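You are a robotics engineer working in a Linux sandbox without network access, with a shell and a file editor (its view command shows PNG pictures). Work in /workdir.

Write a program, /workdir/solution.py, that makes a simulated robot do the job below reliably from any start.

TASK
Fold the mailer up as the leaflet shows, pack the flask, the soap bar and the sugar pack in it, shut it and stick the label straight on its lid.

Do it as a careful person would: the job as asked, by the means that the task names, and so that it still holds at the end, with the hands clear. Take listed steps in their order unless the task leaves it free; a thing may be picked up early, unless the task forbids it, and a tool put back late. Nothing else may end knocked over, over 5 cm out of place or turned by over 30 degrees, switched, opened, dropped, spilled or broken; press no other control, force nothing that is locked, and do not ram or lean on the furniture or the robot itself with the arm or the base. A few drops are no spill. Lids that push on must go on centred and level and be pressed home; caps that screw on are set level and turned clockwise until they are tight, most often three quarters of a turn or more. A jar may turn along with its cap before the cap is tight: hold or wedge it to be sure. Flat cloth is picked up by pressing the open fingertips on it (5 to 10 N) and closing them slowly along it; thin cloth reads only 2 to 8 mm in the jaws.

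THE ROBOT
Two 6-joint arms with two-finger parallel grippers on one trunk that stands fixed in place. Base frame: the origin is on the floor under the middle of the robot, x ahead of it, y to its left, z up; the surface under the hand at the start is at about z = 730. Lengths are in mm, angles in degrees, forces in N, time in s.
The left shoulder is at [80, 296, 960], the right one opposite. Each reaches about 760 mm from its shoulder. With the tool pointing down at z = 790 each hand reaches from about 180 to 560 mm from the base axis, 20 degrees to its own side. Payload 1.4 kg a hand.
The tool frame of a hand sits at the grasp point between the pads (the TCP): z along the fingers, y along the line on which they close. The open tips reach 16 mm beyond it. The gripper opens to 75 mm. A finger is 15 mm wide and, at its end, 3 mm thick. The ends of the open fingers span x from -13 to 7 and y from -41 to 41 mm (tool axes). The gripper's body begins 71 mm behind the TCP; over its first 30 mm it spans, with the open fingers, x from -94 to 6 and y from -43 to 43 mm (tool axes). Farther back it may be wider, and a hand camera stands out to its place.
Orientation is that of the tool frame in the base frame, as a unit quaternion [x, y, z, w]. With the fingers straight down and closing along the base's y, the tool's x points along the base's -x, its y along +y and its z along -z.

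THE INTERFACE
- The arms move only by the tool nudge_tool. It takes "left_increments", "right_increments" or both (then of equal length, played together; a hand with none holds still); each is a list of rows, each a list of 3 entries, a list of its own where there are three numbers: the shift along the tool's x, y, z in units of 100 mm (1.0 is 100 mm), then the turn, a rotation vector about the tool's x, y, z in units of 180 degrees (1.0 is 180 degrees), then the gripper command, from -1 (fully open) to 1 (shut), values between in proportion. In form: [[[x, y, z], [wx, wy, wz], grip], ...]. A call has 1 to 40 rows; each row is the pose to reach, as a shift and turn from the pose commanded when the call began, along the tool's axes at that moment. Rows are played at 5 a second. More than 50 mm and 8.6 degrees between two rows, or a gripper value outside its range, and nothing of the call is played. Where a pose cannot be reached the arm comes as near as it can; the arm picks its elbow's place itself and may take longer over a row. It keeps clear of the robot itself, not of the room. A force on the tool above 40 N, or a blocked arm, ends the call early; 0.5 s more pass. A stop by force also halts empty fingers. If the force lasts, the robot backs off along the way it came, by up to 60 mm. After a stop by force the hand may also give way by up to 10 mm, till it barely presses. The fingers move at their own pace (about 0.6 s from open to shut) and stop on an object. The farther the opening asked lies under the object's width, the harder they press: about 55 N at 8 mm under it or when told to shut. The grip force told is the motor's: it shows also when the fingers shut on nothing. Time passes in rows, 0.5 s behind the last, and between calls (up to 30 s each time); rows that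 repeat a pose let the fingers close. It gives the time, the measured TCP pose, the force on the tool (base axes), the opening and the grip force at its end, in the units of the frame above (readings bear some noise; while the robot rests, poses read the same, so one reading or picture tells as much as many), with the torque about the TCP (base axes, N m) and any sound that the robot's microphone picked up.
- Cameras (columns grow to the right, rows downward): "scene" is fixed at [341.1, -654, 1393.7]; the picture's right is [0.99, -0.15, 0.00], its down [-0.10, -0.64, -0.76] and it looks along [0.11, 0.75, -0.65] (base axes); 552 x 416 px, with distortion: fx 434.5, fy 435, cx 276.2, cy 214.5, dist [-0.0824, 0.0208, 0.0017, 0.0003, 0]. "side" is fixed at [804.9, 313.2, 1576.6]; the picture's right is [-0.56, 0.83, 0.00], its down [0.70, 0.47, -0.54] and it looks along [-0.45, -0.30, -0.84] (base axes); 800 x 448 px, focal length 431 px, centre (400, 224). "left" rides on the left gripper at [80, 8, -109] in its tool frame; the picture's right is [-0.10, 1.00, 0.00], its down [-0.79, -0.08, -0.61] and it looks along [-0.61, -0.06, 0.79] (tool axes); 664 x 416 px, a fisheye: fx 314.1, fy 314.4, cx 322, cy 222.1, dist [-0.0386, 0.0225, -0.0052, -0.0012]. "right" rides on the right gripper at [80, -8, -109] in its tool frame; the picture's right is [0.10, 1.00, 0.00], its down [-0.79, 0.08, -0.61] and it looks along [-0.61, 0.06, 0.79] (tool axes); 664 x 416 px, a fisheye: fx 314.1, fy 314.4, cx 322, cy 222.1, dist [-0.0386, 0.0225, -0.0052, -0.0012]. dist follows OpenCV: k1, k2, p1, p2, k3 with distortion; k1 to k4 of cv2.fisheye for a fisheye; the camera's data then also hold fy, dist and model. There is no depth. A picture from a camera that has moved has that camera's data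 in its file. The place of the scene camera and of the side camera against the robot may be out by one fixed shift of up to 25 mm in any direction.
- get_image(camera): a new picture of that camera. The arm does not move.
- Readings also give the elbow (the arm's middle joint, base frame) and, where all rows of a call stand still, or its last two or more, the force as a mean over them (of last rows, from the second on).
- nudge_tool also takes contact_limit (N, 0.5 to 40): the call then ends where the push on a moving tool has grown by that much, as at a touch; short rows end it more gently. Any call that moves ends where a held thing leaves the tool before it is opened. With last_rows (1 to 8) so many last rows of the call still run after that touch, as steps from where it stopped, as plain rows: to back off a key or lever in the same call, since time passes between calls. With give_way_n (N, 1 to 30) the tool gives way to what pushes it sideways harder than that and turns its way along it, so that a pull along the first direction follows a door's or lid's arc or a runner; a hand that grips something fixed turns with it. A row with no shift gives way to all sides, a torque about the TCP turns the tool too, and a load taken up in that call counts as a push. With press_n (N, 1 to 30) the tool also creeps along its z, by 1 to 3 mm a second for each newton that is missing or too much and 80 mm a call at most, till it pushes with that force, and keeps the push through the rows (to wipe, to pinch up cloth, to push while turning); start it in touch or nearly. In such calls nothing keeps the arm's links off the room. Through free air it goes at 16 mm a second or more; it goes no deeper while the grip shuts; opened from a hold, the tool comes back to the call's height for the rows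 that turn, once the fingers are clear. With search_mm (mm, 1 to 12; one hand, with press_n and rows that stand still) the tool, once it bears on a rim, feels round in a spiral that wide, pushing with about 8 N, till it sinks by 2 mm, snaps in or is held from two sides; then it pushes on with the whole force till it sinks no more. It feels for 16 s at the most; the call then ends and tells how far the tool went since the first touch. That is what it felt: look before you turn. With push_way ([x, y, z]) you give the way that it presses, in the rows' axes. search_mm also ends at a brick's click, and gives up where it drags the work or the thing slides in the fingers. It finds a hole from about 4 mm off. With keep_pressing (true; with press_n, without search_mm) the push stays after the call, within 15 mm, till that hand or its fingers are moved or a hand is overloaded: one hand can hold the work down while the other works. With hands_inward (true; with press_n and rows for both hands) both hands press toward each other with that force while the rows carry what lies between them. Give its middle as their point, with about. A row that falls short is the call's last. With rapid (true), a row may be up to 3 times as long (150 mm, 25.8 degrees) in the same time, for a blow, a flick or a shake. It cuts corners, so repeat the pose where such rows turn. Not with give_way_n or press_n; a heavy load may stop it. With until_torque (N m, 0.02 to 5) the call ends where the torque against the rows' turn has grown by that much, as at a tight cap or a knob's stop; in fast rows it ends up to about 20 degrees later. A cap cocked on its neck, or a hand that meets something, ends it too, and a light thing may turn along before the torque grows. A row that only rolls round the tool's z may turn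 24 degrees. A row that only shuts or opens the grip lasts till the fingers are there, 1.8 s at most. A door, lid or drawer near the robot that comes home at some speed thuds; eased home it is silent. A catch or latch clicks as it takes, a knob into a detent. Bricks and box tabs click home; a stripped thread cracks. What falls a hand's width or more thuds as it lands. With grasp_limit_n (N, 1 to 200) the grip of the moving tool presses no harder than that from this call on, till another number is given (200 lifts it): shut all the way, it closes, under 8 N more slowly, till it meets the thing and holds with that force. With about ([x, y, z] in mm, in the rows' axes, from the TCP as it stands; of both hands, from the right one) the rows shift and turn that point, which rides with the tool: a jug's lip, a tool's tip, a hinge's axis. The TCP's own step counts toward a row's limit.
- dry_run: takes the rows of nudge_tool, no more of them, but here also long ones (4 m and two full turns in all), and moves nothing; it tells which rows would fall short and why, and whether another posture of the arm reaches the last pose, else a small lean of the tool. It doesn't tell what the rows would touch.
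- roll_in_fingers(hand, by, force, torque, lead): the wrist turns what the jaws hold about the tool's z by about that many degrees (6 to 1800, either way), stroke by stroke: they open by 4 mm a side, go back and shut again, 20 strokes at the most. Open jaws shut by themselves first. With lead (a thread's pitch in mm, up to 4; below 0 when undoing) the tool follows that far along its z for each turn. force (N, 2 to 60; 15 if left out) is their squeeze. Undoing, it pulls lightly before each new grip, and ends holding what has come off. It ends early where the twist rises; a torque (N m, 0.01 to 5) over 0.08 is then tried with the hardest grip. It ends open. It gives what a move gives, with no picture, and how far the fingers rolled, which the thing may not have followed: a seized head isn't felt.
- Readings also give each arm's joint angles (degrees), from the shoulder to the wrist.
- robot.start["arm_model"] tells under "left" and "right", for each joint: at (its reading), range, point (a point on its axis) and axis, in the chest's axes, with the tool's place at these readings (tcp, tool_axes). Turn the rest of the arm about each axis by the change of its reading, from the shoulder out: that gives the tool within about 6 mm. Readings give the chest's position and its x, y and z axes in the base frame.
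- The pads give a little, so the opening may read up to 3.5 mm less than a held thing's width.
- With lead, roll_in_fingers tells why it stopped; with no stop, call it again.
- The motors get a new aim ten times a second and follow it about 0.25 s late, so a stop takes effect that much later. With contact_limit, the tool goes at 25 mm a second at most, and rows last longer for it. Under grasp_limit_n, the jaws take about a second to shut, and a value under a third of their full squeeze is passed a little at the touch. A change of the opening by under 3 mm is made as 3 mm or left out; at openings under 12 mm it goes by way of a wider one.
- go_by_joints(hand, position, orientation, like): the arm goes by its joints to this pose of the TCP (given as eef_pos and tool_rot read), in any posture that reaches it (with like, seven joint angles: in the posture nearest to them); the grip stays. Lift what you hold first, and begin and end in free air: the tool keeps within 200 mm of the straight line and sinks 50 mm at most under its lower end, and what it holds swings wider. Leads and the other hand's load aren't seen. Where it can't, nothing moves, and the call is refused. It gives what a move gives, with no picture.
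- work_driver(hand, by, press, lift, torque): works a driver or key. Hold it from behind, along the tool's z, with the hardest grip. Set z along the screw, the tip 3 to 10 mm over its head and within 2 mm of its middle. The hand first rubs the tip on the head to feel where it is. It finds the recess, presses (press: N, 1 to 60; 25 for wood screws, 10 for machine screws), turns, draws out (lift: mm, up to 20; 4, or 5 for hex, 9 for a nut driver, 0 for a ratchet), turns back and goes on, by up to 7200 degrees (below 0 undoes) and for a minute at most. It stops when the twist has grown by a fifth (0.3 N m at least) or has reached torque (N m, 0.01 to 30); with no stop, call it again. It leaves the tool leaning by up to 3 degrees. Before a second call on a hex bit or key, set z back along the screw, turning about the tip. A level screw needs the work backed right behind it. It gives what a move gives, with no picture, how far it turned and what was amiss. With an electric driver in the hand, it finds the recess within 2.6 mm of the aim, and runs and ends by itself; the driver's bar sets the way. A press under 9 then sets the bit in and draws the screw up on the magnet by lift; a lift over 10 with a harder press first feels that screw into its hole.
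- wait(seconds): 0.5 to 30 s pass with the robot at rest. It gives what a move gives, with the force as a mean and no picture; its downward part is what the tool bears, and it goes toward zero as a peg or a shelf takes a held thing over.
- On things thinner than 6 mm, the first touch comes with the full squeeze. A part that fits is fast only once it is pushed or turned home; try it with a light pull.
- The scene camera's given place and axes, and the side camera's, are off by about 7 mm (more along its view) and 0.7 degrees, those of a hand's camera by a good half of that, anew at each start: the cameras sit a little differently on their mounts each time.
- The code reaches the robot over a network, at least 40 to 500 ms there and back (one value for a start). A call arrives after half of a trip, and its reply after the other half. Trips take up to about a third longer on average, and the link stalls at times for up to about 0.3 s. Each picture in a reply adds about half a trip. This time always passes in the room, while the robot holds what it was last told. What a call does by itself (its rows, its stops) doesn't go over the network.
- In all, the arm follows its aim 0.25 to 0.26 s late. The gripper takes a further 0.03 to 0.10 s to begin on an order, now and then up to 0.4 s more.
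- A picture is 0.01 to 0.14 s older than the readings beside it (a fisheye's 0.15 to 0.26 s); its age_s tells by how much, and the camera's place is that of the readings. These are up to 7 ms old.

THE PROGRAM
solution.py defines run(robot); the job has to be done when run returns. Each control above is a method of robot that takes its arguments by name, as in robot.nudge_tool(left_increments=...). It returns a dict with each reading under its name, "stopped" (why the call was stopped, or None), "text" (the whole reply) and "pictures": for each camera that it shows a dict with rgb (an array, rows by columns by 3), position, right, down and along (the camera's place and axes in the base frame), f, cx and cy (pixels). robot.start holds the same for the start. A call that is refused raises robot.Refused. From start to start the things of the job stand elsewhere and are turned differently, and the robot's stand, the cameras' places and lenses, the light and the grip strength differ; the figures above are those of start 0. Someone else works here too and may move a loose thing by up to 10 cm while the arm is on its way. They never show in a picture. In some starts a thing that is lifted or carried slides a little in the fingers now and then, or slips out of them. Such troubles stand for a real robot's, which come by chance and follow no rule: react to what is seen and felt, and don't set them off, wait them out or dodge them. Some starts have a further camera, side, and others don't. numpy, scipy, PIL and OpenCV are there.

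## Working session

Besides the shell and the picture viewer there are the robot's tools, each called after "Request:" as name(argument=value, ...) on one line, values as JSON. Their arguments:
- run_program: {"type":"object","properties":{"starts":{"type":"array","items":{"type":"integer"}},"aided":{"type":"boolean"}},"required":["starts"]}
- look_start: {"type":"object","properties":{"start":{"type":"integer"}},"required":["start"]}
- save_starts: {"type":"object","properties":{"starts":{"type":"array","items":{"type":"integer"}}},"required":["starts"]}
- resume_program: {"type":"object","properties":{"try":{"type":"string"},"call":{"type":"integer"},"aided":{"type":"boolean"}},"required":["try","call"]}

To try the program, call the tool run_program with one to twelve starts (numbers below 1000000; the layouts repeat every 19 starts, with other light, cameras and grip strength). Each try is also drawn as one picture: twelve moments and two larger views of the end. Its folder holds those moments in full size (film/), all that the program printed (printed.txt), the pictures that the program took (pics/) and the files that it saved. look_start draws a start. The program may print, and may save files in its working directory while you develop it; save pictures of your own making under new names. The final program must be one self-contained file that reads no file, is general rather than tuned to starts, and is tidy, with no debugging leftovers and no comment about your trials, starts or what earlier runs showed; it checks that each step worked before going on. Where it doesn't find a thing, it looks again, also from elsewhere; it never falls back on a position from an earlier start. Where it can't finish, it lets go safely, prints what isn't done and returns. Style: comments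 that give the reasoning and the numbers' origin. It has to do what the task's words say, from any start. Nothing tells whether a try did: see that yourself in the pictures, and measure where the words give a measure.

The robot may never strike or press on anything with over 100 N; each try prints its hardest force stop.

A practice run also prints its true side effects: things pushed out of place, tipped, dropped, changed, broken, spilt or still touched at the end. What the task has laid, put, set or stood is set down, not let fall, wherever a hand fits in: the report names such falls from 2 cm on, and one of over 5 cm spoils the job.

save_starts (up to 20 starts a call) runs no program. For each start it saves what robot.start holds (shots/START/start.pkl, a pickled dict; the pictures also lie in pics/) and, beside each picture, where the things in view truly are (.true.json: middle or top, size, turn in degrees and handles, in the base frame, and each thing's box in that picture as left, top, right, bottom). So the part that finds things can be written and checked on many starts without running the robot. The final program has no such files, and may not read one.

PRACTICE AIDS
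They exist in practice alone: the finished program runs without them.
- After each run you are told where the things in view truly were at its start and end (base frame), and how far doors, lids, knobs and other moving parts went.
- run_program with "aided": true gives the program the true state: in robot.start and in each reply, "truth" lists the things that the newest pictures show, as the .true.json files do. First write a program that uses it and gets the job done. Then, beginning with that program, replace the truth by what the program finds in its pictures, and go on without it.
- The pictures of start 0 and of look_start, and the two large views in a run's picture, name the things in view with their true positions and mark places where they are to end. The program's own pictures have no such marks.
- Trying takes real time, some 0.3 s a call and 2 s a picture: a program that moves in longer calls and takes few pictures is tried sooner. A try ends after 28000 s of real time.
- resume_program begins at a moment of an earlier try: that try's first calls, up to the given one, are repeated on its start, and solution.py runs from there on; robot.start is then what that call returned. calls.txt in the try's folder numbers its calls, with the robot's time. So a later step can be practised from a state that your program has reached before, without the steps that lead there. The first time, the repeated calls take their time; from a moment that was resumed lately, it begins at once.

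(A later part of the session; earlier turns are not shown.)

```bash
cd /workdir && cat src/bot.py
```

```text
# ---------------------------------------------------------------- moving

UP = np.array([0, 0, 1.0])
PRESS = -12.5 * UP      # N; with the card's friction of 0.35 it holds the blank against the creases' 3 N
LEVERS = (8, 8, 7, 5, 4, 2.5)       # about how far the hand moves (mm) for a degree of each joint


class Stopped(Failure):
    """The robot ended a move early."""


def other(hand):
    return HANDS[hand == 'left']


def span(a, b):
    """About how far the hand moves between two sets of joint angles."""
    return np.abs((b - a) * LEVERS).max()


def route(arm, start, end, free):
    """Stops in joint space with free legs between them: straight, or over the top, or else
    where two trees of random steps meet that grow from both ends."""
    def moved(q, shift, turn=(0, 0, 0)):
        return arm.solve(pose(shift) @ arm.true_pose(q, 0) @ twist([0, 0, 0, *turn]))

    over = [[moved(q, by * UP) for q in ends] for by in (40, 90, 150) for ends in ([start], [end], [start, end])]
    for ways in [[]] + over:
        stops = [start, *ways, end]
        if all(arm.leeway(q) > 0 for q in ways) and all(map(free, stops, stops[1:])):
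            return stops
    chance, trees = np.random.default_rng(0), ([[start]], [[end]])
    for k in range(1200):
        mine, theirs = trees[k % 2], trees[1 - k % 2]
        path = mine[chance.integers(len(mine))]
        q = moved(path[-1], chance.normal(25 * UP, 50), chance.normal(0, 12, 3))
        if arm.leeway(q) > 0 and free(path[-1], q):
            mine.append(path + [q])
            rest = min(theirs, key=lambda one: span(one[-1], q))
            if free(q, rest[-1]):
                return (mine[-1] + rest[::-1])[::-1 if k % 2 else 1]
    raise Failure(f'the {arm.hand} hand finds no free way')


class Bot:
    """Moves the hands along true poses, making up for the arms' errors, softness and friction."""
    to_beat = -np.inf       # while options are compared, a rating under this need not be worked out in full

    def __init__(self, robot):
        self.robot = robot
        self.arms = {hand: Arm(robot.start, hand) for hand in HANDS}
        self.tracker = Tracker(self.arms)
        self.things = {}            # name: Block
        self.gains = {}             # each camera's white balance
        self.clicks = 0             # heard so far; each of the four tabs clicks home
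        self.read(robot.start)

    def read(self, reply):
        self.reply = reply
        self.clicks += str(reply.get('heard')).count('click')
        for arm in self.arms.values():
            arm.take_reading(reply)

    def check(self, condition, trouble):
        if not condition:
            raise Failure(trouble)

    def anchor(self, hand):
        """Rows count from the robot's last command, which is not known at the start or after a stop.
        A move by the joints, to where the hand already is, sets it."""
        arm = self.arms[hand]
        T = arm.read_pose(arm.goal)
        with contextlib.suppress(self.robot.Refused):       # too close to the robot's body; it is made up for later
            self.robot.go_by_joints(hand=hand, position=T[:3, 3].tolist(), like=np.insert(arm.goal, 2, 0).tolist(),
                                    orientation=Rotation.from_matrix(T[:3, :3]).as_quat().tolist())
            arm.told, arm.push, arm.adrift = arm.goal, np.zeros(6), False
        self.read(self.robot.wait(seconds=0.5))

    def picture(self, name, data=None):
        picture = Picture(name, data or self.robot.get_image(camera=name)['pictures'][name])
        if name in HANDS:
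            picture.q, picture.way = self.arms[name].q, self.arms[name].way
        picture.T = self.tracker.camera(picture)[0]
        picture.colour = picture.rgb * self.gains.get(name, np.float32(1))
        picture.covered = np.zeros(picture.rgb.shape[:2], np.uint8)
        for arm in self.arms.values():
            draw_arm(picture.covered, picture, arm)
        return picture

    def glance(self, *names, moved=0, changed=None, spread=8, otherwise=None):
        """Take pictures and bring the mailer's state up to date. Returns how many edge points fit.
        Changed gives the angles at which creases should now stand, otherwise those at which a failure would leave them."""
        pictures = [self.picture(name) for name in names]
        self.tracker.loosen(moved, changed or {}, spread)
        return self.tracker.update(pictures, changed or (), otherwise)

    def look(self, *names, moved=2, **creases):
        """As glance; where the mailer is not as expected, all cameras search for it."""
        self.check(self.glance(*names, moved=moved, **creases) or self.glance('scene', *HANDS, moved=20, **creases),
                   'the mailer cannot be made out')

    def send(self, hand, table, **options):
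        """Play rows of commanded joint angles and opening, split where they pass the robot's 50 mm and 8.6 degrees."""
        arm = self.arms[hand]
        table = np.vstack([[*arm.told, arm.opening], table])
        poses = [arm.read_pose(row[:6]) for row in table]
        parts = [int(np.divide(gap(A, B), (45, 7.5)).max()) + 1 for A, B in zip(poses, poses[1:])]
        at = np.concatenate([i + np.arange(1, n + 1) / n for i, n in enumerate(parts)])
        table = np.array([np.interp([0, *at], np.arange(len(table)), column) for column in table.T]).T
        poses = [arm.read_pose(row[:6]) for row in table[:41]]
        steps = [untwist(inv(poses[0]) @ T) for T in poses]
        rows = [[(step[:3] / 100).tolist(), (step[3:] / 180).tolist(), 1 - row[6] / 37.5] for step, row in zip(steps, table)][1:]
        self.read(self.robot.nudge_tool(**{hand + '_increments': rows}, **options))
        stopped = self.reply['stopped'] or ''
        short = re.search(r'out of reach.*?row (\d+).*?short by ([\d.]+) mm', self.reply['text'])
        number = re.search(r'row (\d+)', stopped) or short
        done = int(number[1]) if number else len(rows)
        arm.told, arm.opening = table[done, :6], float(table[done, 6])
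        if stopped:
            idle = self.arms[other(hand)]
            kept = [*idle.told, idle.opening]
            for one in (arm, idle):
                one.told, one.adrift = one.q, True      # the robot now holds the poses that it has got to
            # Card that slides along the pads also counts as a thing that has left the tool.
            if len(arm.load) or 'left the tool' not in stopped:
                arm.goal, arm.push, idle.push = arm.q, np.zeros(6), np.zeros(6)
                raise Stopped(f'the {hand} hand was {stopped.split(";")[0]}')
            if idle.push.any():
                self.send(idle.hand, [kept])
            done -= 1
        elif short:
            # The robot has kept its command off its own body. That may cut a corner or weaken a push; more is a failure.
            share = min(float(short[2]) / (gap(*poses[done - 1:done + 1])[0] + 0.1), 1)
            arm.told, arm.adrift = arm.told + share * (table[done - 1, :6] - arm.told), True
            if float(short[2]) > 35 and not arm.push.any():
                arm.goal = arm.q
                raise Stopped(f'the {hand} hand would meet the robot itself')
            # The rest of this row, and its repeats, would fall short as well.
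            done = np.searchsorted(at, np.ceil(at[done - 1])) + 1
            while done + 1 < len(table) and np.allclose(table[done], table[done + 1]):
                done += 1
        if done + 1 < len(table):
            self.send(hand, table[done + 1:], **options)

    def follow(self, hand, joints, openings, push=None, point=TIP, hold=2, **options):
        """Run through these joint angles, each command ahead by the joint's friction lag. The joints are
        springs, so a push (N, at this point of the tool) is made by commanding them further still."""
        arm = self.arms[hand]
        commands, reached = [], arm.q
        for k, q in enumerate(joints):
            way = np.clip((q - reached) / 0.15, -1, 1)
            reached = np.where(np.abs(way) == 1, q, reached)
            share = min((k + 1) / min(len(joints), 4), 1)
            wanted = np.zeros(6) if push is None else arm.give(q, np.asarray(push, float), point)
            command = q + way * np.where(way > 0, arm.lag[1], arm.lag[0]) + (1 - share) * arm.push + share * wanted
            commands.append(np.clip(command, arm.range[:, 0] + 0.5, arm.range[:, 1] - 0.5))
        arm.goal, arm.push = joints[-1], wanted
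        table = np.c_[commands, np.clip(openings, 0, 75)]
        self.send(hand, np.vstack([table] + [table[-1:]] * hold), **options)

    def here(self, hand):
        return self.arms[hand].true_pose(self.arms[hand].goal, 0)

    def go(self, hand, *path, opening=None, speed=20, **options):
        """Lead the hand through these poses in straight lines; speed is in mm per row (5 rows a second).
        The opening is one value, set at once, or a list with a value for each pose."""
        arm = self.arms[hand]
        path = [self.here(hand), *path]
        opening = arm.opening if opening is None else opening
        stops = [opening] * len(path) if np.isscalar(opening) else [arm.opening, *opening]
        joints, openings = [], []
        for A, B, a, b in zip(path, path[1:], stops, stops[1:]):
            length, angle = gap(A, B)
            count = int(max(length / speed, abs(b - a) / speed, angle / min(5, speed / 2))) + 1
            if len(path) == 2 and (arm.push.any() or options.get('push') is not None):
                count = max(count, 4)
            for t in np.arange(1, count + 1) / count:
                joints.append(arm.solve(between(A, B, t)))
                openings.append(a + t * (b - a))
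        worst = min(joints, key=arm.leeway)
        if arm.leeway(worst) < -2:
            raise Failure(f'the {hand} hand cannot reach that far (joints {worst.round()})')
        self.follow(hand, joints, openings, **options)

    def creep(self, hand, T, back):
        """Come to a pose in two equal legs from `back` away; the first shows how far each joint trails here."""
        arm = self.arms[hand]
        self.go(hand, pose(back) @ T, hold=0)
        before = arm.goal
        self.go(hand, pose(np.divide(back, 2)) @ T, speed=6)
        for j in np.flatnonzero(np.abs(arm.goal - before) > 0.4):
            forward = arm.goal[j] > before[j]
            arm.lag[int(forward), j] = np.clip((arm.told[j] - arm.q[j]) * (1 if forward else -1), 0.2, 2)
        self.go(hand, T, speed=6)

    # ------------------------------------------------------------ keeping clear

    def posture(self, hand, T=None, opening=None, tip=None):
        """An arm's balls, as commanded and as they truly are: now, or with its hand at T and, if a tip
        is given, pressing down with it."""
        arm = self.arms[hand]
        if T is None:
            return balls(arm, arm.told, arm.opening), placed(arm, arm.goal, arm.opening)[1]
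        q = arm.solve(T, 1)
        read, true = placed(arm, q, opening, T)
        return read if tip is None else balls(arm, q + arm.give(q, PRESS, tip), opening), true

    def spare(self, body, beside=None, card=None, touching=False, but=()):
        """The room (mm) that an arm has beyond what it needs: from the robot's stand, the table, the things
        on it, the other arm (beside) and the card (a k-d tree). Touching lets the fingers off the last and the table."""
        read, true = body
        free = true[2 * len(ROUGH_FINGER):] if touching else true
        room = [np.maximum(read[:, 0] - PLATFORM[0], read[:, 2] - PLATFORM[1]) - read[:, 3], free[:, 2] - free[:, 3] - TABLE - 8]
        room += [thing.distance(true[:, :3]) - true[:, 3] - 8 for name, thing in self.things.items() if name not in but]
        if beside is not None:
            room += [distance(read, beside[0]) - GUARD, distance(true, beside[1]) - 15]
        if card is not None:
            room.append(card.query(free[:, :3], distance_upper_bound=120)[0] - free[:, 3] - (4 if touching else 12))
        return min(np.min(r) for r in room)

    def card(self, angles=None, M=None):
        return cKDTree(card_points(self.tracker.M if M is None else M, {**self.tracker.angles, **(angles or {})}))

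    def clearance(self, M):
        """How far the card would be from feeder and leaflet, with the mailer at this pose."""
        points = card_points(M, self.tracker.angles)
        return min([np.inf] + [thing.distance(points).min() for name, thing in self.things.items() if name not in ITEMS])

    def rate(self, hand, keys, beside=None, cards=None, but=()):
        """How well a hand fits these poses and openings: 1 with room to spare, below 0 not at all."""
        arm = self.arms[hand]
        worst = min(1, *[(arm.leeway(arm.solve(key[0], 0)) - 1.5) / 10 for key in keys])
        for key, card in zip(keys, cards or [None] * len(keys)):
            if worst > self.to_beat:
                worst = min(worst, self.spare(self.posture(hand, *key), beside, card, True, but) / 15)
        return worst

    def best(self, options, rating):
        """The first option that rates well, or else the best one; and its rating."""
        outer, best, highest = self.to_beat, options[0], -np.inf
        for option in options:
            self.to_beat = highest
            score = rating(*option)
            if score > highest:
                best, highest = option, score
            if highest > 0.7:
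                break
        self.to_beat = outer
        return best, highest

    def choose(self, options, rating, what, least=-0.3):
        option, score = self.best(options, rating)
        self.check(score > least, f'no hand can get at {what}')
        return option

    def travel(self, hand, T, opening=None, speed=30):
        """Go to T through free air, by the joints, round whatever is in the way."""
        arm = self.arms[hand]
        if arm.adrift:
            self.anchor(hand)
        opening = arm.opening if opening is None else opening
        start, end = arm.goal, arm.solve(T)
        if arm.leeway(end) < -2:
            raise Failure(f'the {hand} hand cannot reach that far (joints {end.round()})')
        beside, card, wide = self.posture(other(hand)), self.card(), max(opening, arm.opening)

        def spare(q):
            return self.spare(placed(arm, q, wide), beside, card)

        def steps(a, b, size):
            return np.linspace(a, b, int(span(a, b) / size) + 2)[1:]

        def free(a, b):
            # Where the hand starts or ends close to something, the way must lead straight off it.
            return all(spare(q) > min(0, *[room + 0.2 * span(q, at) for at, room in ends]) - 2 for q in steps(a, b, 15))

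        ends = [(q, spare(q)) for q in (start, end)]
        stops = route(arm, start, end, free)
        joints = np.vstack([steps(a, b, speed) for a, b in zip(stops, stops[1:])])
        self.follow(hand, list(joints), [opening] * len(joints))

    def approach(self, hand, place, opening=None):
        """Travel to the pose that place() gives and have a look; once more if the mailer has moved meanwhile."""
        for _ in range(3):
            T = place()
            self.travel(hand, T, opening)
            self.look(hand)
            if gap(T, place())[0] < 15:
                return
        raise Failure('the mailer does not keep still')

    def park(self, hand):
        T = pose([310, 380 if hand == 'left' else -380, 970], DOWN)
        if gap(T, self.arms[hand].true_pose())[0] > 30:
            self.travel(hand, T)

    # ------------------------------------------------------------ getting one's bearings

    # Poses of the left hand (the right one's mirror them) from which it looks at the blank: x, y from the blank,
    # height, and bearing, pitch and lean. They work each joint through the range in which it is used later.
    VIEWS = ((330, 60, 210, 180, 0, 0), (450, 220, 150, 90, 25, 0), (330, 130, 140, 180, 10, 40), (340, 60, 130, 100, 25, 30),
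             (400, 40, 130, 220, -10, 0), (330, 90, 130, 180, 20, -20), (420, 200, 140, 80, 0, -20))

    def find_mailer(self):
        """Find the blank, and measure each arm's errors on it."""
        for hand in HANDS:
            self.park(hand)
        score, M = max((find_blank(self.picture(name)) for name in ('scene', *HANDS)), key=lambda found: found[0])
        if score < 0.3:
            raise Failure('the flat mailer is not to be seen')
        self.tracker.put(M)
        self.first_look('scene')
        for hand, s in zip(HANDS, (1, -1)):
            good = 0
            for x, y, z, bearing, pitch, lean in self.VIEWS:
                T = pose([x, s * (y + np.clip(s * self.tracker.M[1, 3], 0, 120)), TABLE + z], upright(s * bearing, pitch, s * lean))
                if self.rate(hand, [(T, 75)]) > 0:
                    self.travel(hand, T, 75)
                    good += bool(self.glance(hand) if good > 2 else self.first_look(hand))
            if good < 3:
                raise Failure(f'the {hand} camera does not make out the mailer')
            self.park(hand)

    def first_look(self, name):
        """A look from a camera whose place is so uncertain that the blank has to be searched for."""
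        picture = self.picture(name)
        score, M = find_blank(picture)
        off = gap(M, self.tracker.M) if score else (np.inf, 0)
        if off[0] < 120 and off[1] < 15:
            picture.T = self.tracker.M @ inv(M) @ picture.T
            self.gains[name] = white_balance(picture, card_points(self.tracker.M, {}))
            picture.colour = picture.rgb * self.gains[name]
        return self.tracker.observe(picture)
```

```bash
cd /workdir && cat /tmp/sh3.py; export OMP_NUM_THREADS=1; ls runs | grep 088; for n in 3 8 55 17; do echo == $n; python3 /tmp/sh3.py $n 2>&1 | tail -22; done
```

```text
import sys,re; sys.path.insert(0,'/workdir/tools')
from fast import *
def f(run):
    R=Run(run); out=[]
    k=lines(run,'DONE 17')
    if not k: return
    for n,l in [x for x in lines(run,r'\] lid \d+ [-\d.]+$') if x[0]>=k[0][0]][:1]:
        # first call with contact_limit after n
        c=next(i for i in range(n,n+20) if 'contact_limit' in R.S[i][4]) if any('contact_limit' in R.S[i][4] for i in range(n,n+20)) else None
        c=next(i for i in range(n,n+25) if R.S[i][4].get('grasp_limit_n')==200)
        R.ref(c-1); M0=tpose(R.TT[c-1-R.n0]['mailer']); s=f'{run:6s}{c:4d} M{M0[0,3]:.0f},{M0[1,3]:.0f},{yaw(M0):.0f} tu{R.ang(c-1,"tuck")[0]} li{R.ang(c-1,"lid")[0]} b{R.ang(c-1,"back")[0]}'
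        for i in range(c,c+11):
            w=R.width(i,'left'); a,b=sorted([R.tip(i,'left',[0,sg*w/2,16]) for sg in (1,-1)],key=lambda p:p[1])
            d=(inv(M0)@tpose(R.TT[i-R.n0]['mailer']))[1,3]
            s+=f" |{a[1]:.0f},{a[2]:.0f} "+'/'.join(map(str,R.ang(i,'lid','tuck')))+(f' d{d:.0f}' if abs(d)>1.5 else '')
        out.append(s)
    return '\n'.join(out)
each(f,sys.argv[1] if len(sys.argv)==2 else sys.argv[1:])
088_start19
088_start20
088_start23
088_start3
088_start30
088_start32
088_start37
088_start44
088_start48
088_start52
088_start55
088_start8
== 3
    R=Run(run); out=[]
  File "/workdir/tools/fast.py", line 12, in __init__
    def __init__(s,run): s.name=run; s.S=states(run); s.TT=truths(run); s.b=up(bot_from(run,'end')); s.n0=min(s.S)
                                         ~~~~~~^^^^^
  File "/workdir/tools/lib.py", line 55, in states
    L=log(run); n0=int(open(folder(run)+'/solution.py').read().split('\nN0 = ')[-1].split('\n')[0]); st={}; out={}; y=-np.pi/2
                   ~~~^^^^^^^^^^^^^^^^^^^^^^^^^^^^^^^^^^^^^^^^^^^^^^^^^^^^^^^^^^^^^^^^^^^^^^^^^^^^^
ValueError: invalid literal for int() with base 10: 'import numpy as np, cv2, pickle, json'
"""

The above exception was the direct cause of the following exception:

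Traceback (most recent call last):
  File "/tmp/sh3.py", line 18, in <module>
    each(f,sys.argv[1] if len(sys.argv)==2 else sys.argv[1:])
    ~~~~^^^^^^^^^^^^^^^^^^^^^^^^^^^^^^^^^^^^^^^^^^^^^^^^^^^^^
  File "/workdir/tools/fast.py", line 23, in each
    for r in p.imap(f,runs(n) if not isinstance(n,list) else n):
             ~~~~~~^^^^^^^^^^^^^^^^^^^^^^^^^^^^^^^^^^^^^^^^^^^^
ValueError: invalid literal for int() with base 10: 'import numpy as np, cv2, pickle, json'
== 8
    R=Run(run); out=[]
  File "/workdir/tools/fast.py", line 12, in __init__
    def __init__(s,run): s.name=run; s.S=states(run); s.TT=truths(run); s.b=up(bot_from(run,'end')); s.n0=min(s.S)
                                                                               ~~~~~~~~^^^^^^^^^^^
  File "/workdir/tools/lib.py", line 30, in bot_from
    b=build(pickle.load(open(folder(run)+f'/mark_{mark}.pkl','rb'))[1]); b.tracker.arms=b.arms; return b
                        ~~~~^^^^^^^^^^^^^^^^^^^^^^^^^^^^^^^^^^^^^^
FileNotFoundError: [Errno 2] No such file or directory: '/workdir/runs/008_start12/mark_end.pkl'
"""

The above exception was the direct cause of the following exception:

Traceback (most recent call last):
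  File "/tmp/sh3.py", line 18, in <module>
    each(f,sys.argv[1] if len(sys.argv)==2 else sys.argv[1:])
    ~~~~^^^^^^^^^^^^^^^^^^^^^^^^^^^^^^^^^^^^^^^^^^^^^^^^^^^^^
  File "/workdir/tools/fast.py", line 23, in each
    for r in p.imap(f,runs(n) if not isinstance(n,list) else n):
             ~~~~~~^^^^^^^^^^^^^^^^^^^^^^^^^^^^^^^^^^^^^^^^^^^^
FileNotFoundError: [Errno 2] No such file or directory: '/workdir/runs/008_start12/mark_end.pkl'
== 55
    result = (True, func(*args, **kwds))
                    ~~~~^^^^^^^^^^^^^^^
  File "/tmp/sh3.py", line 4, in f
    R=Run(run); out=[]
  File "/workdir/tools/fast.py", line 12, in __init__
    def __init__(s,run): s.name=run; s.S=states(run); s.TT=truths(run); s.b=up(bot_from(run,'end')); s.n0=min(s.S)
                                                                                                          ~~~^^^^^
ValueError: min() iterable argument is empty
"""

The above exception was the direct cause of the following exception:

Traceback (most recent call last):
  File "/tmp/sh3.py", line 18, in <module>
    each(f,sys.argv[1] if len(sys.argv)==2 else sys.argv[1:])
    ~~~~^^^^^^^^^^^^^^^^^^^^^^^^^^^^^^^^^^^^^^^^^^^^^^^^^^^^^
  File "/workdir/tools/fast.py", line 23, in each
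    for r in p.imap(f,runs(n) if not isinstance(n,list) else n):
             ~~~~~~^^^^^^^^^^^^^^^^^^^^^^^^^^^^^^^^^^^^^^^^^^^^
ValueError: min() iterable argument is empty
== 17
    R=Run(run); out=[]
  File "/workdir/tools/fast.py", line 12, in __init__
    def __init__(s,run): s.name=run; s.S=states(run); s.TT=truths(run); s.b=up(bot_from(run,'end')); s.n0=min(s.S)
                                                                               ~~~~~~~~^^^^^^^^^^^
  File "/workdir/tools/lib.py", line 30, in bot_from
    b=build(pickle.load(open(folder(run)+f'/mark_{mark}.pkl','rb'))[1]); b.tracker.arms=b.arms; return b
                        ~~~~^^^^^^^^^^^^^^^^^^^^^^^^^^^^^^^^^^^^^^
FileNotFoundError: [Errno 2] No such file or directory: '/workdir/runs/017_start12/mark_end.pkl'
"""

The above exception was the direct cause of the following exception:

Traceback (most recent call last):
  File "/tmp/sh3.py", line 18, in <module>
    each(f,sys.argv[1] if len(sys.argv)==2 else sys.argv[1:])
    ~~~~^^^^^^^^^^^^^^^^^^^^^^^^^^^^^^^^^^^^^^^^^^^^^^^^^^^^^
  File "/workdir/tools/fast.py", line 23, in each
    for r in p.imap(f,runs(n) if not isinstance(n,list) else n):
             ~~~~~~^^^^^^^^^^^^^^^^^^^^^^^^^^^^^^^^^^^^^^^^^^^^
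FileNotFoundError: [Errno 2] No such file or directory: '/workdir/runs/017_start12/mark_end.pkl'
```

```bash
cd /workdir && cat src/dev.py; cat exp/common.py | head -80; cat exp/all.py; grep -n "otherwise" -A3 src/track.py | head -60
```

```text
import pickle, json, time, base64, zlib, traceback
np.set_printoptions(precision=2, suppress=True, linewidth=200)
class Dev:
    """development wrapper: logs all calls"""
    def __init__(s, robot):
        Dev.it = s; s.r = robot; s.start = robot.start; s.Refused = robot.Refused; s.n = N0; s.txt = open('log.txt', 'w'); s.bot = None; s.strict = False; s.verbose = False
        s.log = [('start', {}, robot.start, {})]; s.truth = {}; s.note(robot.start)
    def note(s, r):
        s.fresh = []
        for t in r.get('truth') or []:
            s.truth[t['name']] = t; s.fresh.append(t['name'])
        for n in list(s.fresh):
            w = 'mailer ' + n.split()[-2] + ' wall' if n.endswith(' ear') else None
            if w and w not in s.fresh and np.hypot(*s.truth[n]['axis'][:2]) < 0.5:
                a = s.truth[n]['axis']; y = np.radians(s.truth['mailer']['yaw']); out = np.array([-np.sin(y), np.cos(y)]) * (1 if 'back' in n else -1)
                s.truth[w] = dict(now=float(np.degrees(np.arctan2(abs(a[2]), np.sign(a[2]) * out @ a[:2])))); s.fresh.append(w)
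    def say(s, *a):
        s.txt.write(' '.join(map(str, (f'[{s.n}]', *a))) + '\n'); s.txt.flush()
    def angles(s):
        m = s.truth.get('mailer', {})
        return f"M{m.get('centre')} {m.get('yaw')} t{m.get('tilt')} " + ' '.join(f"{''.join(w[0] for w in n.split()[1:])}={s.truth[n]['now']:.1f}" for n in sorted(s.fresh) if abs(s.truth[n].get('now', 0)) > 0.25)
    def __getattr__(s, name):
        f = getattr(s.r, name)
        def call(**kw):
            r = f(**kw); s.n += 1; s.note(r)
            ex = {}
            if s.bot: ex = {h: dict(told=a.told.copy(), goal=a.goal.copy(), q=a.q.copy(), way=a.way.copy()) for h, a in s.bot.arms.items()}; ex['x'] = s.bot.tracker.x.copy()
            s.log.append((name, kw, r, ex))
            odd = [l for l in r['text'].split('\n') if l and not l.startswith(('time', 'left_', 'right_', 'chest', 'taken', 'stops so far')) and 'joints allow' not in l]
            if odd or r['stopped']: s.say('ODD', [o[:70] for o in odd])
            if s.strict and name != 'dry_run' and ('out of reach' in r['text'] or r['stopped'] and 'contact_limit' not in kw): raise RuntimeError('stop')
            if r.get('time', 0) > globals().get('CAP', 1e9): raise RuntimeError('time cap')
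            return r
        return call
    def state(s):
        b = s.bot
        def plain(o):
            if type(o).__module__ == Bot.__module__ and not isinstance(o, (Dev, Picture)):
                return ('OBJ', type(o).__name__, {k: plain(v) for k, v in o.__dict__.items() if k not in ('robot', 'reply', 'bot') and not (isinstance(o, Tracker) and k == 'arms')})
            if isinstance(o, dict): return {k: plain(v) for k, v in o.items()}
            if isinstance(o, (Picture, Dev)): return None
            return o
        return pickle.dumps((s.n, plain(b)))
    def mark(s, name):
        open(f'mark_{name}.pkl', 'wb').write(s.state()); s.say('MARK', name)
    def restore(s):
        def build(o):
            if isinstance(o, tuple) and len(o) == 3 and isinstance(o[0], str) and o[0] == 'OBJ':
                x = object.__new__(globals()[o[1]]); x.__dict__.update({k: build(v) for k, v in o[2].items()}); return x
            if isinstance(o, dict): return {k: build(v) for k, v in o.items()}
            return o
        b = build(pickle.loads(zlib.decompress(base64.b64decode(STATE)))[1]); b.tracker.arms = b.arms; b.robot = s; s.bot = b; b.reply = s.start
        return b
    def save(s):
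        def small(r):
            if not r.get('pictures'): return r
            return {**r, 'pictures': {k: {**p, 'rgb': cv2.imencode('.jpg', np.uint8(p['rgb'])[..., ::-1], [cv2.IMWRITE_JPEG_QUALITY, 93, cv2.IMWRITE_JPEG_SAMPLING_FACTOR, cv2.IMWRITE_JPEG_SAMPLING_FACTOR_444])[1].tobytes()} for k, p in r['pictures'].items()}}
        L = [(n, kw, small(r), {k: v.astype(np.float64)[np.triu_indices(len(v))] if k == 'P' else v for k, v in ex.items()}) for n, kw, r, ex in s.log]
        for k in range(0, len(L), 300): pickle.dump(L[k:k + 300], open(f'log{k // 300}.pkl', 'wb'))

def run(robot):
    d = Dev(robot)
    try:
        experiment(d)
    except Exception:
        t = [l[:150] for l in traceback.format_exc().split("\n") if l.strip(" ~^")]; d.say("\n".join(t[3:5] + t[-3:]))
    finally:
        d.save()
        if d.bot: d.mark('end')

TRUE = {'mailer front wall': 'front', 'mailer back wall': 'back', 'mailer lid': 'lid', 'mailer tuck flap': 'tuck'}
for _s in HANDS: TRUE.update({f'mailer {_s} {a}': f'{_s} {c}' for a, c in (('inner wall', 'inner'), ('outer wall', 'outer'), ('wall top', 'top'), ('front ear', 'front ear'), ('back ear', 'back ear'), ('lid wing', 'wing'))})
MOCK = globals().get('MOCK', False)
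def now(d): return {TRUE[k]: v['now'] for k, v in d.truth.items() if k in TRUE}
def where(b, h, point=TIP): return apply(inv(b.tracker.M) @ b.arms[h].true_pose(), point).round(1)
def tips(b, h): w = b.arms[h].width / 2; return f"{where(b, h, [0, -w, 16])}{where(b, h, [0, w, 16])} f{b.arms[h].squeeze}"
def aided_look(b, *names, moved=0, changed=None, spread=8, otherwise=None):
    d = b.robot; tr = b.tracker; ps = [b.picture(name) for name in names]
    tr.loosen(moved, changed or {}, spread)
    for k in range(len(names)): d.log[-1 - k][3].update(P=tr.P.astype(np.float64), x0=tr.x.copy(), changed=changed, moved=moved, spread=spread, otherwise=otherwise, true=now(d), fresh=list(d.fresh), names=names)
    if not MOCK and d.helped:
        for k, v in now(d).items(): tr.expect(tr.block['mailer'][6 + CREASES.index(k)], v, 0.3)
    n = [tr.update(ps, changed or (), otherwise)]
    wrong = ' '.join(f"{short(k)}{tr.angles[k]:.0f}/{v:.0f}" for k, v in now(d).items() if abs(tr.angles[k] - v) > 5)
    m = d.truth.get('mailer'); off = np.r_[tr.M[:2, 3] - m['centre'][:2], wrap(yaw(tr.M) - m['yaw'])] if m else np.zeros(3)
    jump = np.abs(off - getattr(d, 'off', 0)).max() > 3 if 'off' in d.__dict__ else True
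    if not MOCK and (changed or d.verbose or not all(n) or jump or wrong != d.__dict__.get('wrong')):
        d.say('look', ''.join(x[0] for x in names), *n, f'off{off.round()}' if jump else '', *[f'{short(k)}~{v:.0f}' for k, v in list((changed or {}).items())[:4]], f'WRONG {wrong}' if wrong and wrong != d.__dict__.get('wrong') else '', d.angles())
    if not MOCK and d.rescue:
        seen = {t['name'] for l in d.log[-len(names):] for t in l[2].get('truth') or []} | set(d.fresh)
        for k in seen & set(TRUE):
            v = d.truth[k]['now']
            if abs(tr.angles[TRUE[k]] - v) > 14: d.say('RESCUE', short(TRUE[k])); tr.expect(tr.block['mailer'][6 + CREASES.index(TRUE[k])], v, 2)
    d.wrong = wrong
    if jump: d.off = off
    return sum(n)
def short(k): return ''.join(w[0] for w in k.split()) if ' ' in k else k[:2]
def aid(helped=False):
    Dev.helped = helped; Dev.rescue = globals().get('RESCUE', False)
    find0 = find
    def found(picture, looks, T, reach, ground=WOOD):
        s, T = find0(picture, looks, T, reach, ground); d = Dev.it
        n = [k for k, v in LOOKS.items() if v[-1] == looks[-1]][0]; t = d.truth.get(n)
        if t and not MOCK: d.say('find', n[:4], f'{s:.2f}', np.r_[T[:2, 3] - t['centre'][:2] - d.off[:2], wrap(yaw(T) - t['yaw'])].round())
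        return s, T
    globals()['find'] = found
    Bot.glance = aided_look
    choose, go = Folder.choose, Bot.go
    def chosen(b, options, rating, what, *a):
        o = choose(b, options, rating, what, *a); s = f"{what[4:]} {' '.join(str(x) if np.isscalar(x) else str(np.round(x[:2, -1] if np.ndim(x) == 2 else x, 1)) for x in o)}"
        if what != 'a view' and s != b.robot.__dict__.get('chosen'): b.robot.say(s, round(rating(*o), 1))
        b.robot.chosen = s; return o
    site0 = Job.best_site
    def sited(b, *a):
        S = site0(b, *a); r = Rehearsal(b, np.inf); getattr(r, a[0])(S, *a[1:]); b.robot.say('site', *S[:2, 3].round().astype(int), round(yaw(S)), f'c{r.want:.1f}'); return S
    Job.best_site = sited
    def went(b, h, *a, **k):
        go(b, h, *a, **k); d = b.robot
        if d.verbose: d.say(h[0], tips(b, h), d.angles())
    Folder.choose, Bot.go = chosen, went
def whole(d, last=99, first=None):
    """the job from its start or from a saved state on"""
    aid(); b = d.bot = d.restore() if STATE else Job(d)
    globals()['print'] = d.say
    for k in range(getattr(b, 'stage', 0) if first is None else first, min(len(STAGES), last + 1)):
        t = time.process_time(); b.stage = k
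        if not b.attempt(*STAGES[k]): d.say('GIVEN UP', k); break
        b.stage = k + 1; open(f'mark_{k}.pkl', 'wb').write(d.state())
        d.say('DONE', k, STAGES[k][1], f'{time.process_time() - t:.0f}s', *([f"{n[:4]}{np.r_[x.T[:2, 3] - (d.truth[n]['centre'][:2] + d.off[:2] if n in d.truth and n in LOOKS else 0), yaw(x.T) - (d.truth[n]['yaw'] if n in d.truth and n in LOOKS else 0)].round()}" for n, x in b.things.items()] if k == 1 and not MOCK else []))
    else:
        if last > 50: b.withdraw()
    return b
RESCUE = False
CAP = 3300
def experiment(d): whole(d)
187:    def update(self, pictures, creases=(), otherwise=None):
188-        """Take these pictures in, starting from what was expected or, if that fits better, from the other angles given
189-        or else from the result of a search. Returns how many edge points fit."""
190-        # Panels that stand get nudged by the hands, so they never become quite certain.
--
197:        if otherwise:
198:            trials[1][0].loosen(0, otherwise, 4)
199-        elif not trials[1][0].search(pictures, creases):
200-            del trials[1]
201-        counts = [sum(map(trial.observe, copies)) for trial, copies in trials]
--
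203:        merits = [count + bool(otherwise) * sum(np.vdot(card_votes(p), silhouette(p, trial.M, trial.angles)) for p in copies) / 300
204-                  for count, (trial, copies) in zip(counts, trials)]
205:        best = int(merits[-1] > merits[0] + (0 if otherwise else 8))
206-        self.adopt(trials[best][0].x, trials[best][0].P)
207-        return counts[best]
208-
```

```bash
cd /workdir && export OMP_NUM_THREADS=1; python3 /tmp/sh3.py 88 2>&1 | tail -14; python3 /tmp/sh3.py 87 2>&1 | tail -14
```

```text
88:3   681 M385,-62,-99 tu62 li1 b90 |0,191 10/68 |-18,175 15/82 |-13,161 11/101 |-2,152 6/116 |9,144 4/128 |16,143 4/136 |13,143 5/135 d-5 |4,137 12/136 d-20 |-3,125 17/139 d-20 |-10,109 26/139 d-20 |-13,89 35/139 d-20
88:8   794 M361,69,-88 tu76 li0 b90 |-1,186 7/78 |-20,168 13/90 |-15,157 13/103 |-4,152 9/114 |8,145 5/128 |13,143 4/135 |10,143 5/134 |-1,134 14/134 d-12 |-13,120 25/135 d-12 |-24,101 39/135 d-12 |-29,79 54/137 d-12
88:19  680 M380,50,-81 tu66 li0 b90 |1,189 9/70 |-20,171 13/86 |-15,156 13/102 |-5,150 10/114 |-2,149 9/116 |-1,154 13/116 d2 |-0,153 13/116 d2 |-2,154 13/116 d2 |-17,141 24/116 d2 |-33,123 37/116 d2 |-45,98 52/115 d2
88:20  643 M390,-15,-88 tu65 li1 b90 |-1,189 10/69 |-23,171 14/85 |-13,158 12/102 |-3,152 8/114 |0,151 8/116 |1,153 14/116 |-1,154 14/116 |-17,141 24/116 |-24,134 30/116 |-33,123 37/116 |-46,97 55/112
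88:23  741 M361,37,-91 tu62 li0 b90 |3,190 10/65 |-15,174 18/76 |-11,162 18/94 |-4,158 17/108 |9,152 13/127 |10,148 12/132 |3,147 12/127 |-11,136 21/126 |-24,121 33/126 d-2 |-35,101 46/125 d-2 |-44,78 63/122 d-2
88:30  949 M363,52,-90 tu68 li0 b89 |1,190 9/69 |-18,173 17/78 |-15,160 18/94 |-8,155 16/107 |4,149 13/123 |8,148 11/129 |3,147 12/126 |-9,138 20/126 d-5 |-24,121 33/126 d-5 |-35,100 46/125 d-5 |-45,74 65/122 d-4
88:32  762 M351,43,-90 tu64 li0 b90 |0,188 9/69 |-19,171 14/84 |-14,158 14/100 |-2,152 10/114 |0,151 8/116 |5,156 11/116 |5,156 11/116 |-3,155 16/110 |-19,140 27/112 |-35,120 40/112 |-46,96 54/111
88:44  677 M401,-9,-88 tu63 li0 b90 |0,190 10/68 |-19,173 20/76 |-16,160 20/93 |-10,155 19/104 |-0,152 17/116 |-2,151 19/116 |-6,156 19/109 |-22,139 30/111 |-38,119 43/112 |-48,95 57/111 |-54,72 70/106 d2
88:48  708 M359,47,-91 tu62 li1 b90 |0,189 10/66 |-18,172 19/75 |-15,162 19/91 |-7,156 18/105 |6,150 14/123 |7,144 12/130 |4,145 12/128 |-9,135 22/128 d-4 |-24,118 34/128 d-4 |-33,98 47/127 d-4 |-41,77 62/124 d-4
88:52  685 M330,18,-97 tu65 li0 b90 |0,189 10/68 |-18,172 19/78 |-16,159 21/95 |-8,153 19/109 |-3,150 18/116 |-1,153 18/116 |-6,151 18/115 |-20,138 28/117 |-35,119 41/116 |-45,96 54/116 |-54,71 70/110
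88:55  737 M378,54,-89 tu63 li0 b89 |-1,190 10/67 |-21,171 15/84 |-12,161 13/100 |-2,154 9/114 |10,147 6/129 |16,142 5/137 |11,142 6/136 d-2 |4,135 12/137 d-18 |-5,123 20/139 d-18 |-14,106 32/141 d-18 |-17,85 44/143 d-18
```

```bash
cd /workdir && sed -n 150,250p src/track.py
```

```text
        drop = -2 * gaussian_filter1d(red - 1.1 * blue, 1.5, axis=1, order=1)
        good = (np.roll(warmth, 5, 1) > 0.16) & (np.roll(warmth, -4, 1) < 0.14) & (np.abs(s) <= reach[:, None])
        good &= profiles(picture.covered, uv, normal, s) == 0
        score = np.where(good, drop, 0) * np.exp(-0.5 * (s / reach[:, None]) ** 2)
        k = np.clip(score.argmax(1), 1, len(s) - 2)
        i = np.arange(len(k))
        a, b, c = drop[i, k - 1], drop[i, k], drop[i, k + 1]
        return s[k] + 0.5 * np.clip(0.5 * (a - c) / np.minimum(a - 2 * b + c, -1e-6), -1, 1), score[i, k] > 3

    def search(self, pictures, creases):
        """Turn these creases, and shift and turn the mailer unless it is held, till its silhouette best covers
        the card in the pictures. Tells whether that has changed anything."""
        held = any(arm.squeeze > 10 and 1 < arm.width < 20 for arm in self.arms.values())
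        free = [6 + CREASES.index(name) for name in creases if name in self.loose] + ([] if held else [0, 1, 5])
        mailer = self.block['mailer']
        y0, y = self.x[mailer], self.x[mailer]
        doubt = np.diag(np.linalg.inv(self.P))[mailer] ** -0.5
        doubt[[0, 1, 5]] = np.hypot(doubt[[0, 1, 5]], (2, 2, 1))
        # A pixel counts by its width in mm, which makes an error of one pixel cost the same in every camera.
        votes = [card_votes(p) * np.float32(np.linalg.norm(p.T[:3, 3] - self.M[:3, 3]) / p.f[0]) for p in pictures]

        def score(y):
            agreement = sum(np.vdot(vote, silhouette(p, *self.unpack(y))) for p, vote in zip(pictures, votes))
            return agreement - 60 * np.log1p(((y - y0) / doubt) ** 2).sum()

        for _ in range(8):
            before = y
            for k in sorted(free):
                steps = np.array([2, 4, 7, 11, 16, 24, 36, 54, 80]) / (2 if k == 5 else 1)
                trials = [y + step * np.eye(len(y))[k] for step in (*steps, *-steps)]
                y = max([y] + [trial for trial in trials if k < 6 or -8 < trial[k] < 150], key=score)
            if y is before:
                break
        self.x[mailer] = y
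        self.P[mailer, mailer] += (y - y0) ** 2
        return np.abs(y - y0).max() > 2

    def update(self, pictures, creases=(), otherwise=None):
        """Take these pictures in, starting from what was expected or, if that fits better, from the other angles given
        or else from the result of a search. Returns how many edge points fit."""
        # Panels that stand get nudged by the hands, so they never become quite certain.
        for name, angle in self.loose.items():
            k = self.block['mailer'][6 + CREASES.index(name)]
            self.P[k, k] += angle > 10 and self.P[k, k] < 6
        trials = [(copy.copy(self), [copy.copy(picture) for picture in pictures]) for _ in range(2)]
        for trial, _ in trials:
            trial.x, trial.P = self.x.copy(), self.P.copy()
        if otherwise:
            trials[1][0].loosen(0, otherwise, 4)
        elif not trials[1][0].search(pictures, creases):
            del trials[1]
        counts = [sum(map(trial.observe, copies)) for trial, copies in trials]
        # Between two given shapes the silhouette has a say too: 300 pixels weigh as much as an edge point.
        merits = [count + bool(otherwise) * sum(np.vdot(card_votes(p), silhouette(p, trial.M, trial.angles)) for p in copies) / 300
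                  for count, (trial, copies) in zip(counts, trials)]
        best = int(merits[-1] > merits[0] + (0 if otherwise else 8))
        self.adopt(trials[best][0].x, trials[best][0].P)
        return counts[best]

    def adopt(self, x, P):
        self.x, self.P = x, (P + P.T) / 2
        for hand in HANDS:
            self.arms[hand].errors = x[self.block[hand]]

    def observe(self, picture):
        """Fit the model's edges to a picture and take the result into the state. Returns the points that fit."""
        name = picture.name
        C, H = self.camera(picture)
        mailer = self.block['mailer']
        H = np.vstack([H, np.eye(len(self.x))[mailer]])
        y0 = np.r_[np.zeros(6), self.x[mailer]]
        prior = H @ self.P @ H.T
        if name in HANDS:
            prior[:6, :6] += np.diag([0.4] * 3 + [0.1] * 3) ** 2      # what the arm model leaves over
        firmness = np.linalg.inv(prior)
        y, spread = np.r_[untwist(inv(C) @ picture.T), y0[6:]], prior
        for shrink in (1, 0.6, 0.35, 0.2, 0.1, 0.05, 0.02, 0, 0):
            chosen, height, uv, normal = self.outline(y, C, picture)
            if len(chosen) < 10:
                return 0
            J = np.array([np.einsum('ni,ni->n', picture.pixels(self.edge_points(y + d, C, chosen, height))[0] - uv, normal)
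                          for d in np.eye(len(y)) * 0.01]).T / 0.01
            doubt = np.sqrt(np.einsum('ni,ij,nj->n', J, prior, J))
            # An edge is found to within a pixel, and the model has it right to within half a millimetre.
            blur = np.maximum(1, 0.5 * picture.f[0] / np.linalg.norm(self.edge_points(y, C, chosen, height), axis=1))
            reach = 2 * np.maximum(shrink * np.minimum(doubt, 22), blur)
            offset, found = self.find_edges(picture, uv, normal, reach)
            step = np.zeros(len(y))
            for _ in range(6):
                weight = found / (1 + ((offset - J @ step) / (reach / 4)) ** 2) / (reach / 2) ** 2
                spread = np.linalg.inv(J.T @ (J * weight[:, None]) + firmness)
                step = spread @ (J.T @ (weight * offset) - firmness @ (y - y0))
            y = y + step
        fitting = int(np.sum(found & (np.abs(offset - J @ step) < blur)))
        picture.T = C @ twist(y[:6])
        picture.fit = (fitting, len(chosen), (y - y0) @ firmness @ (y - y0), y[:6])
        if fitting < 0.3 * len(chosen):
            return 0
        gain = self.P @ H.T @ firmness
        self.adopt(self.x + gain @ (y - y0), self.P - gain @ (prior - spread) @ gain.T)
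        return fitting
```

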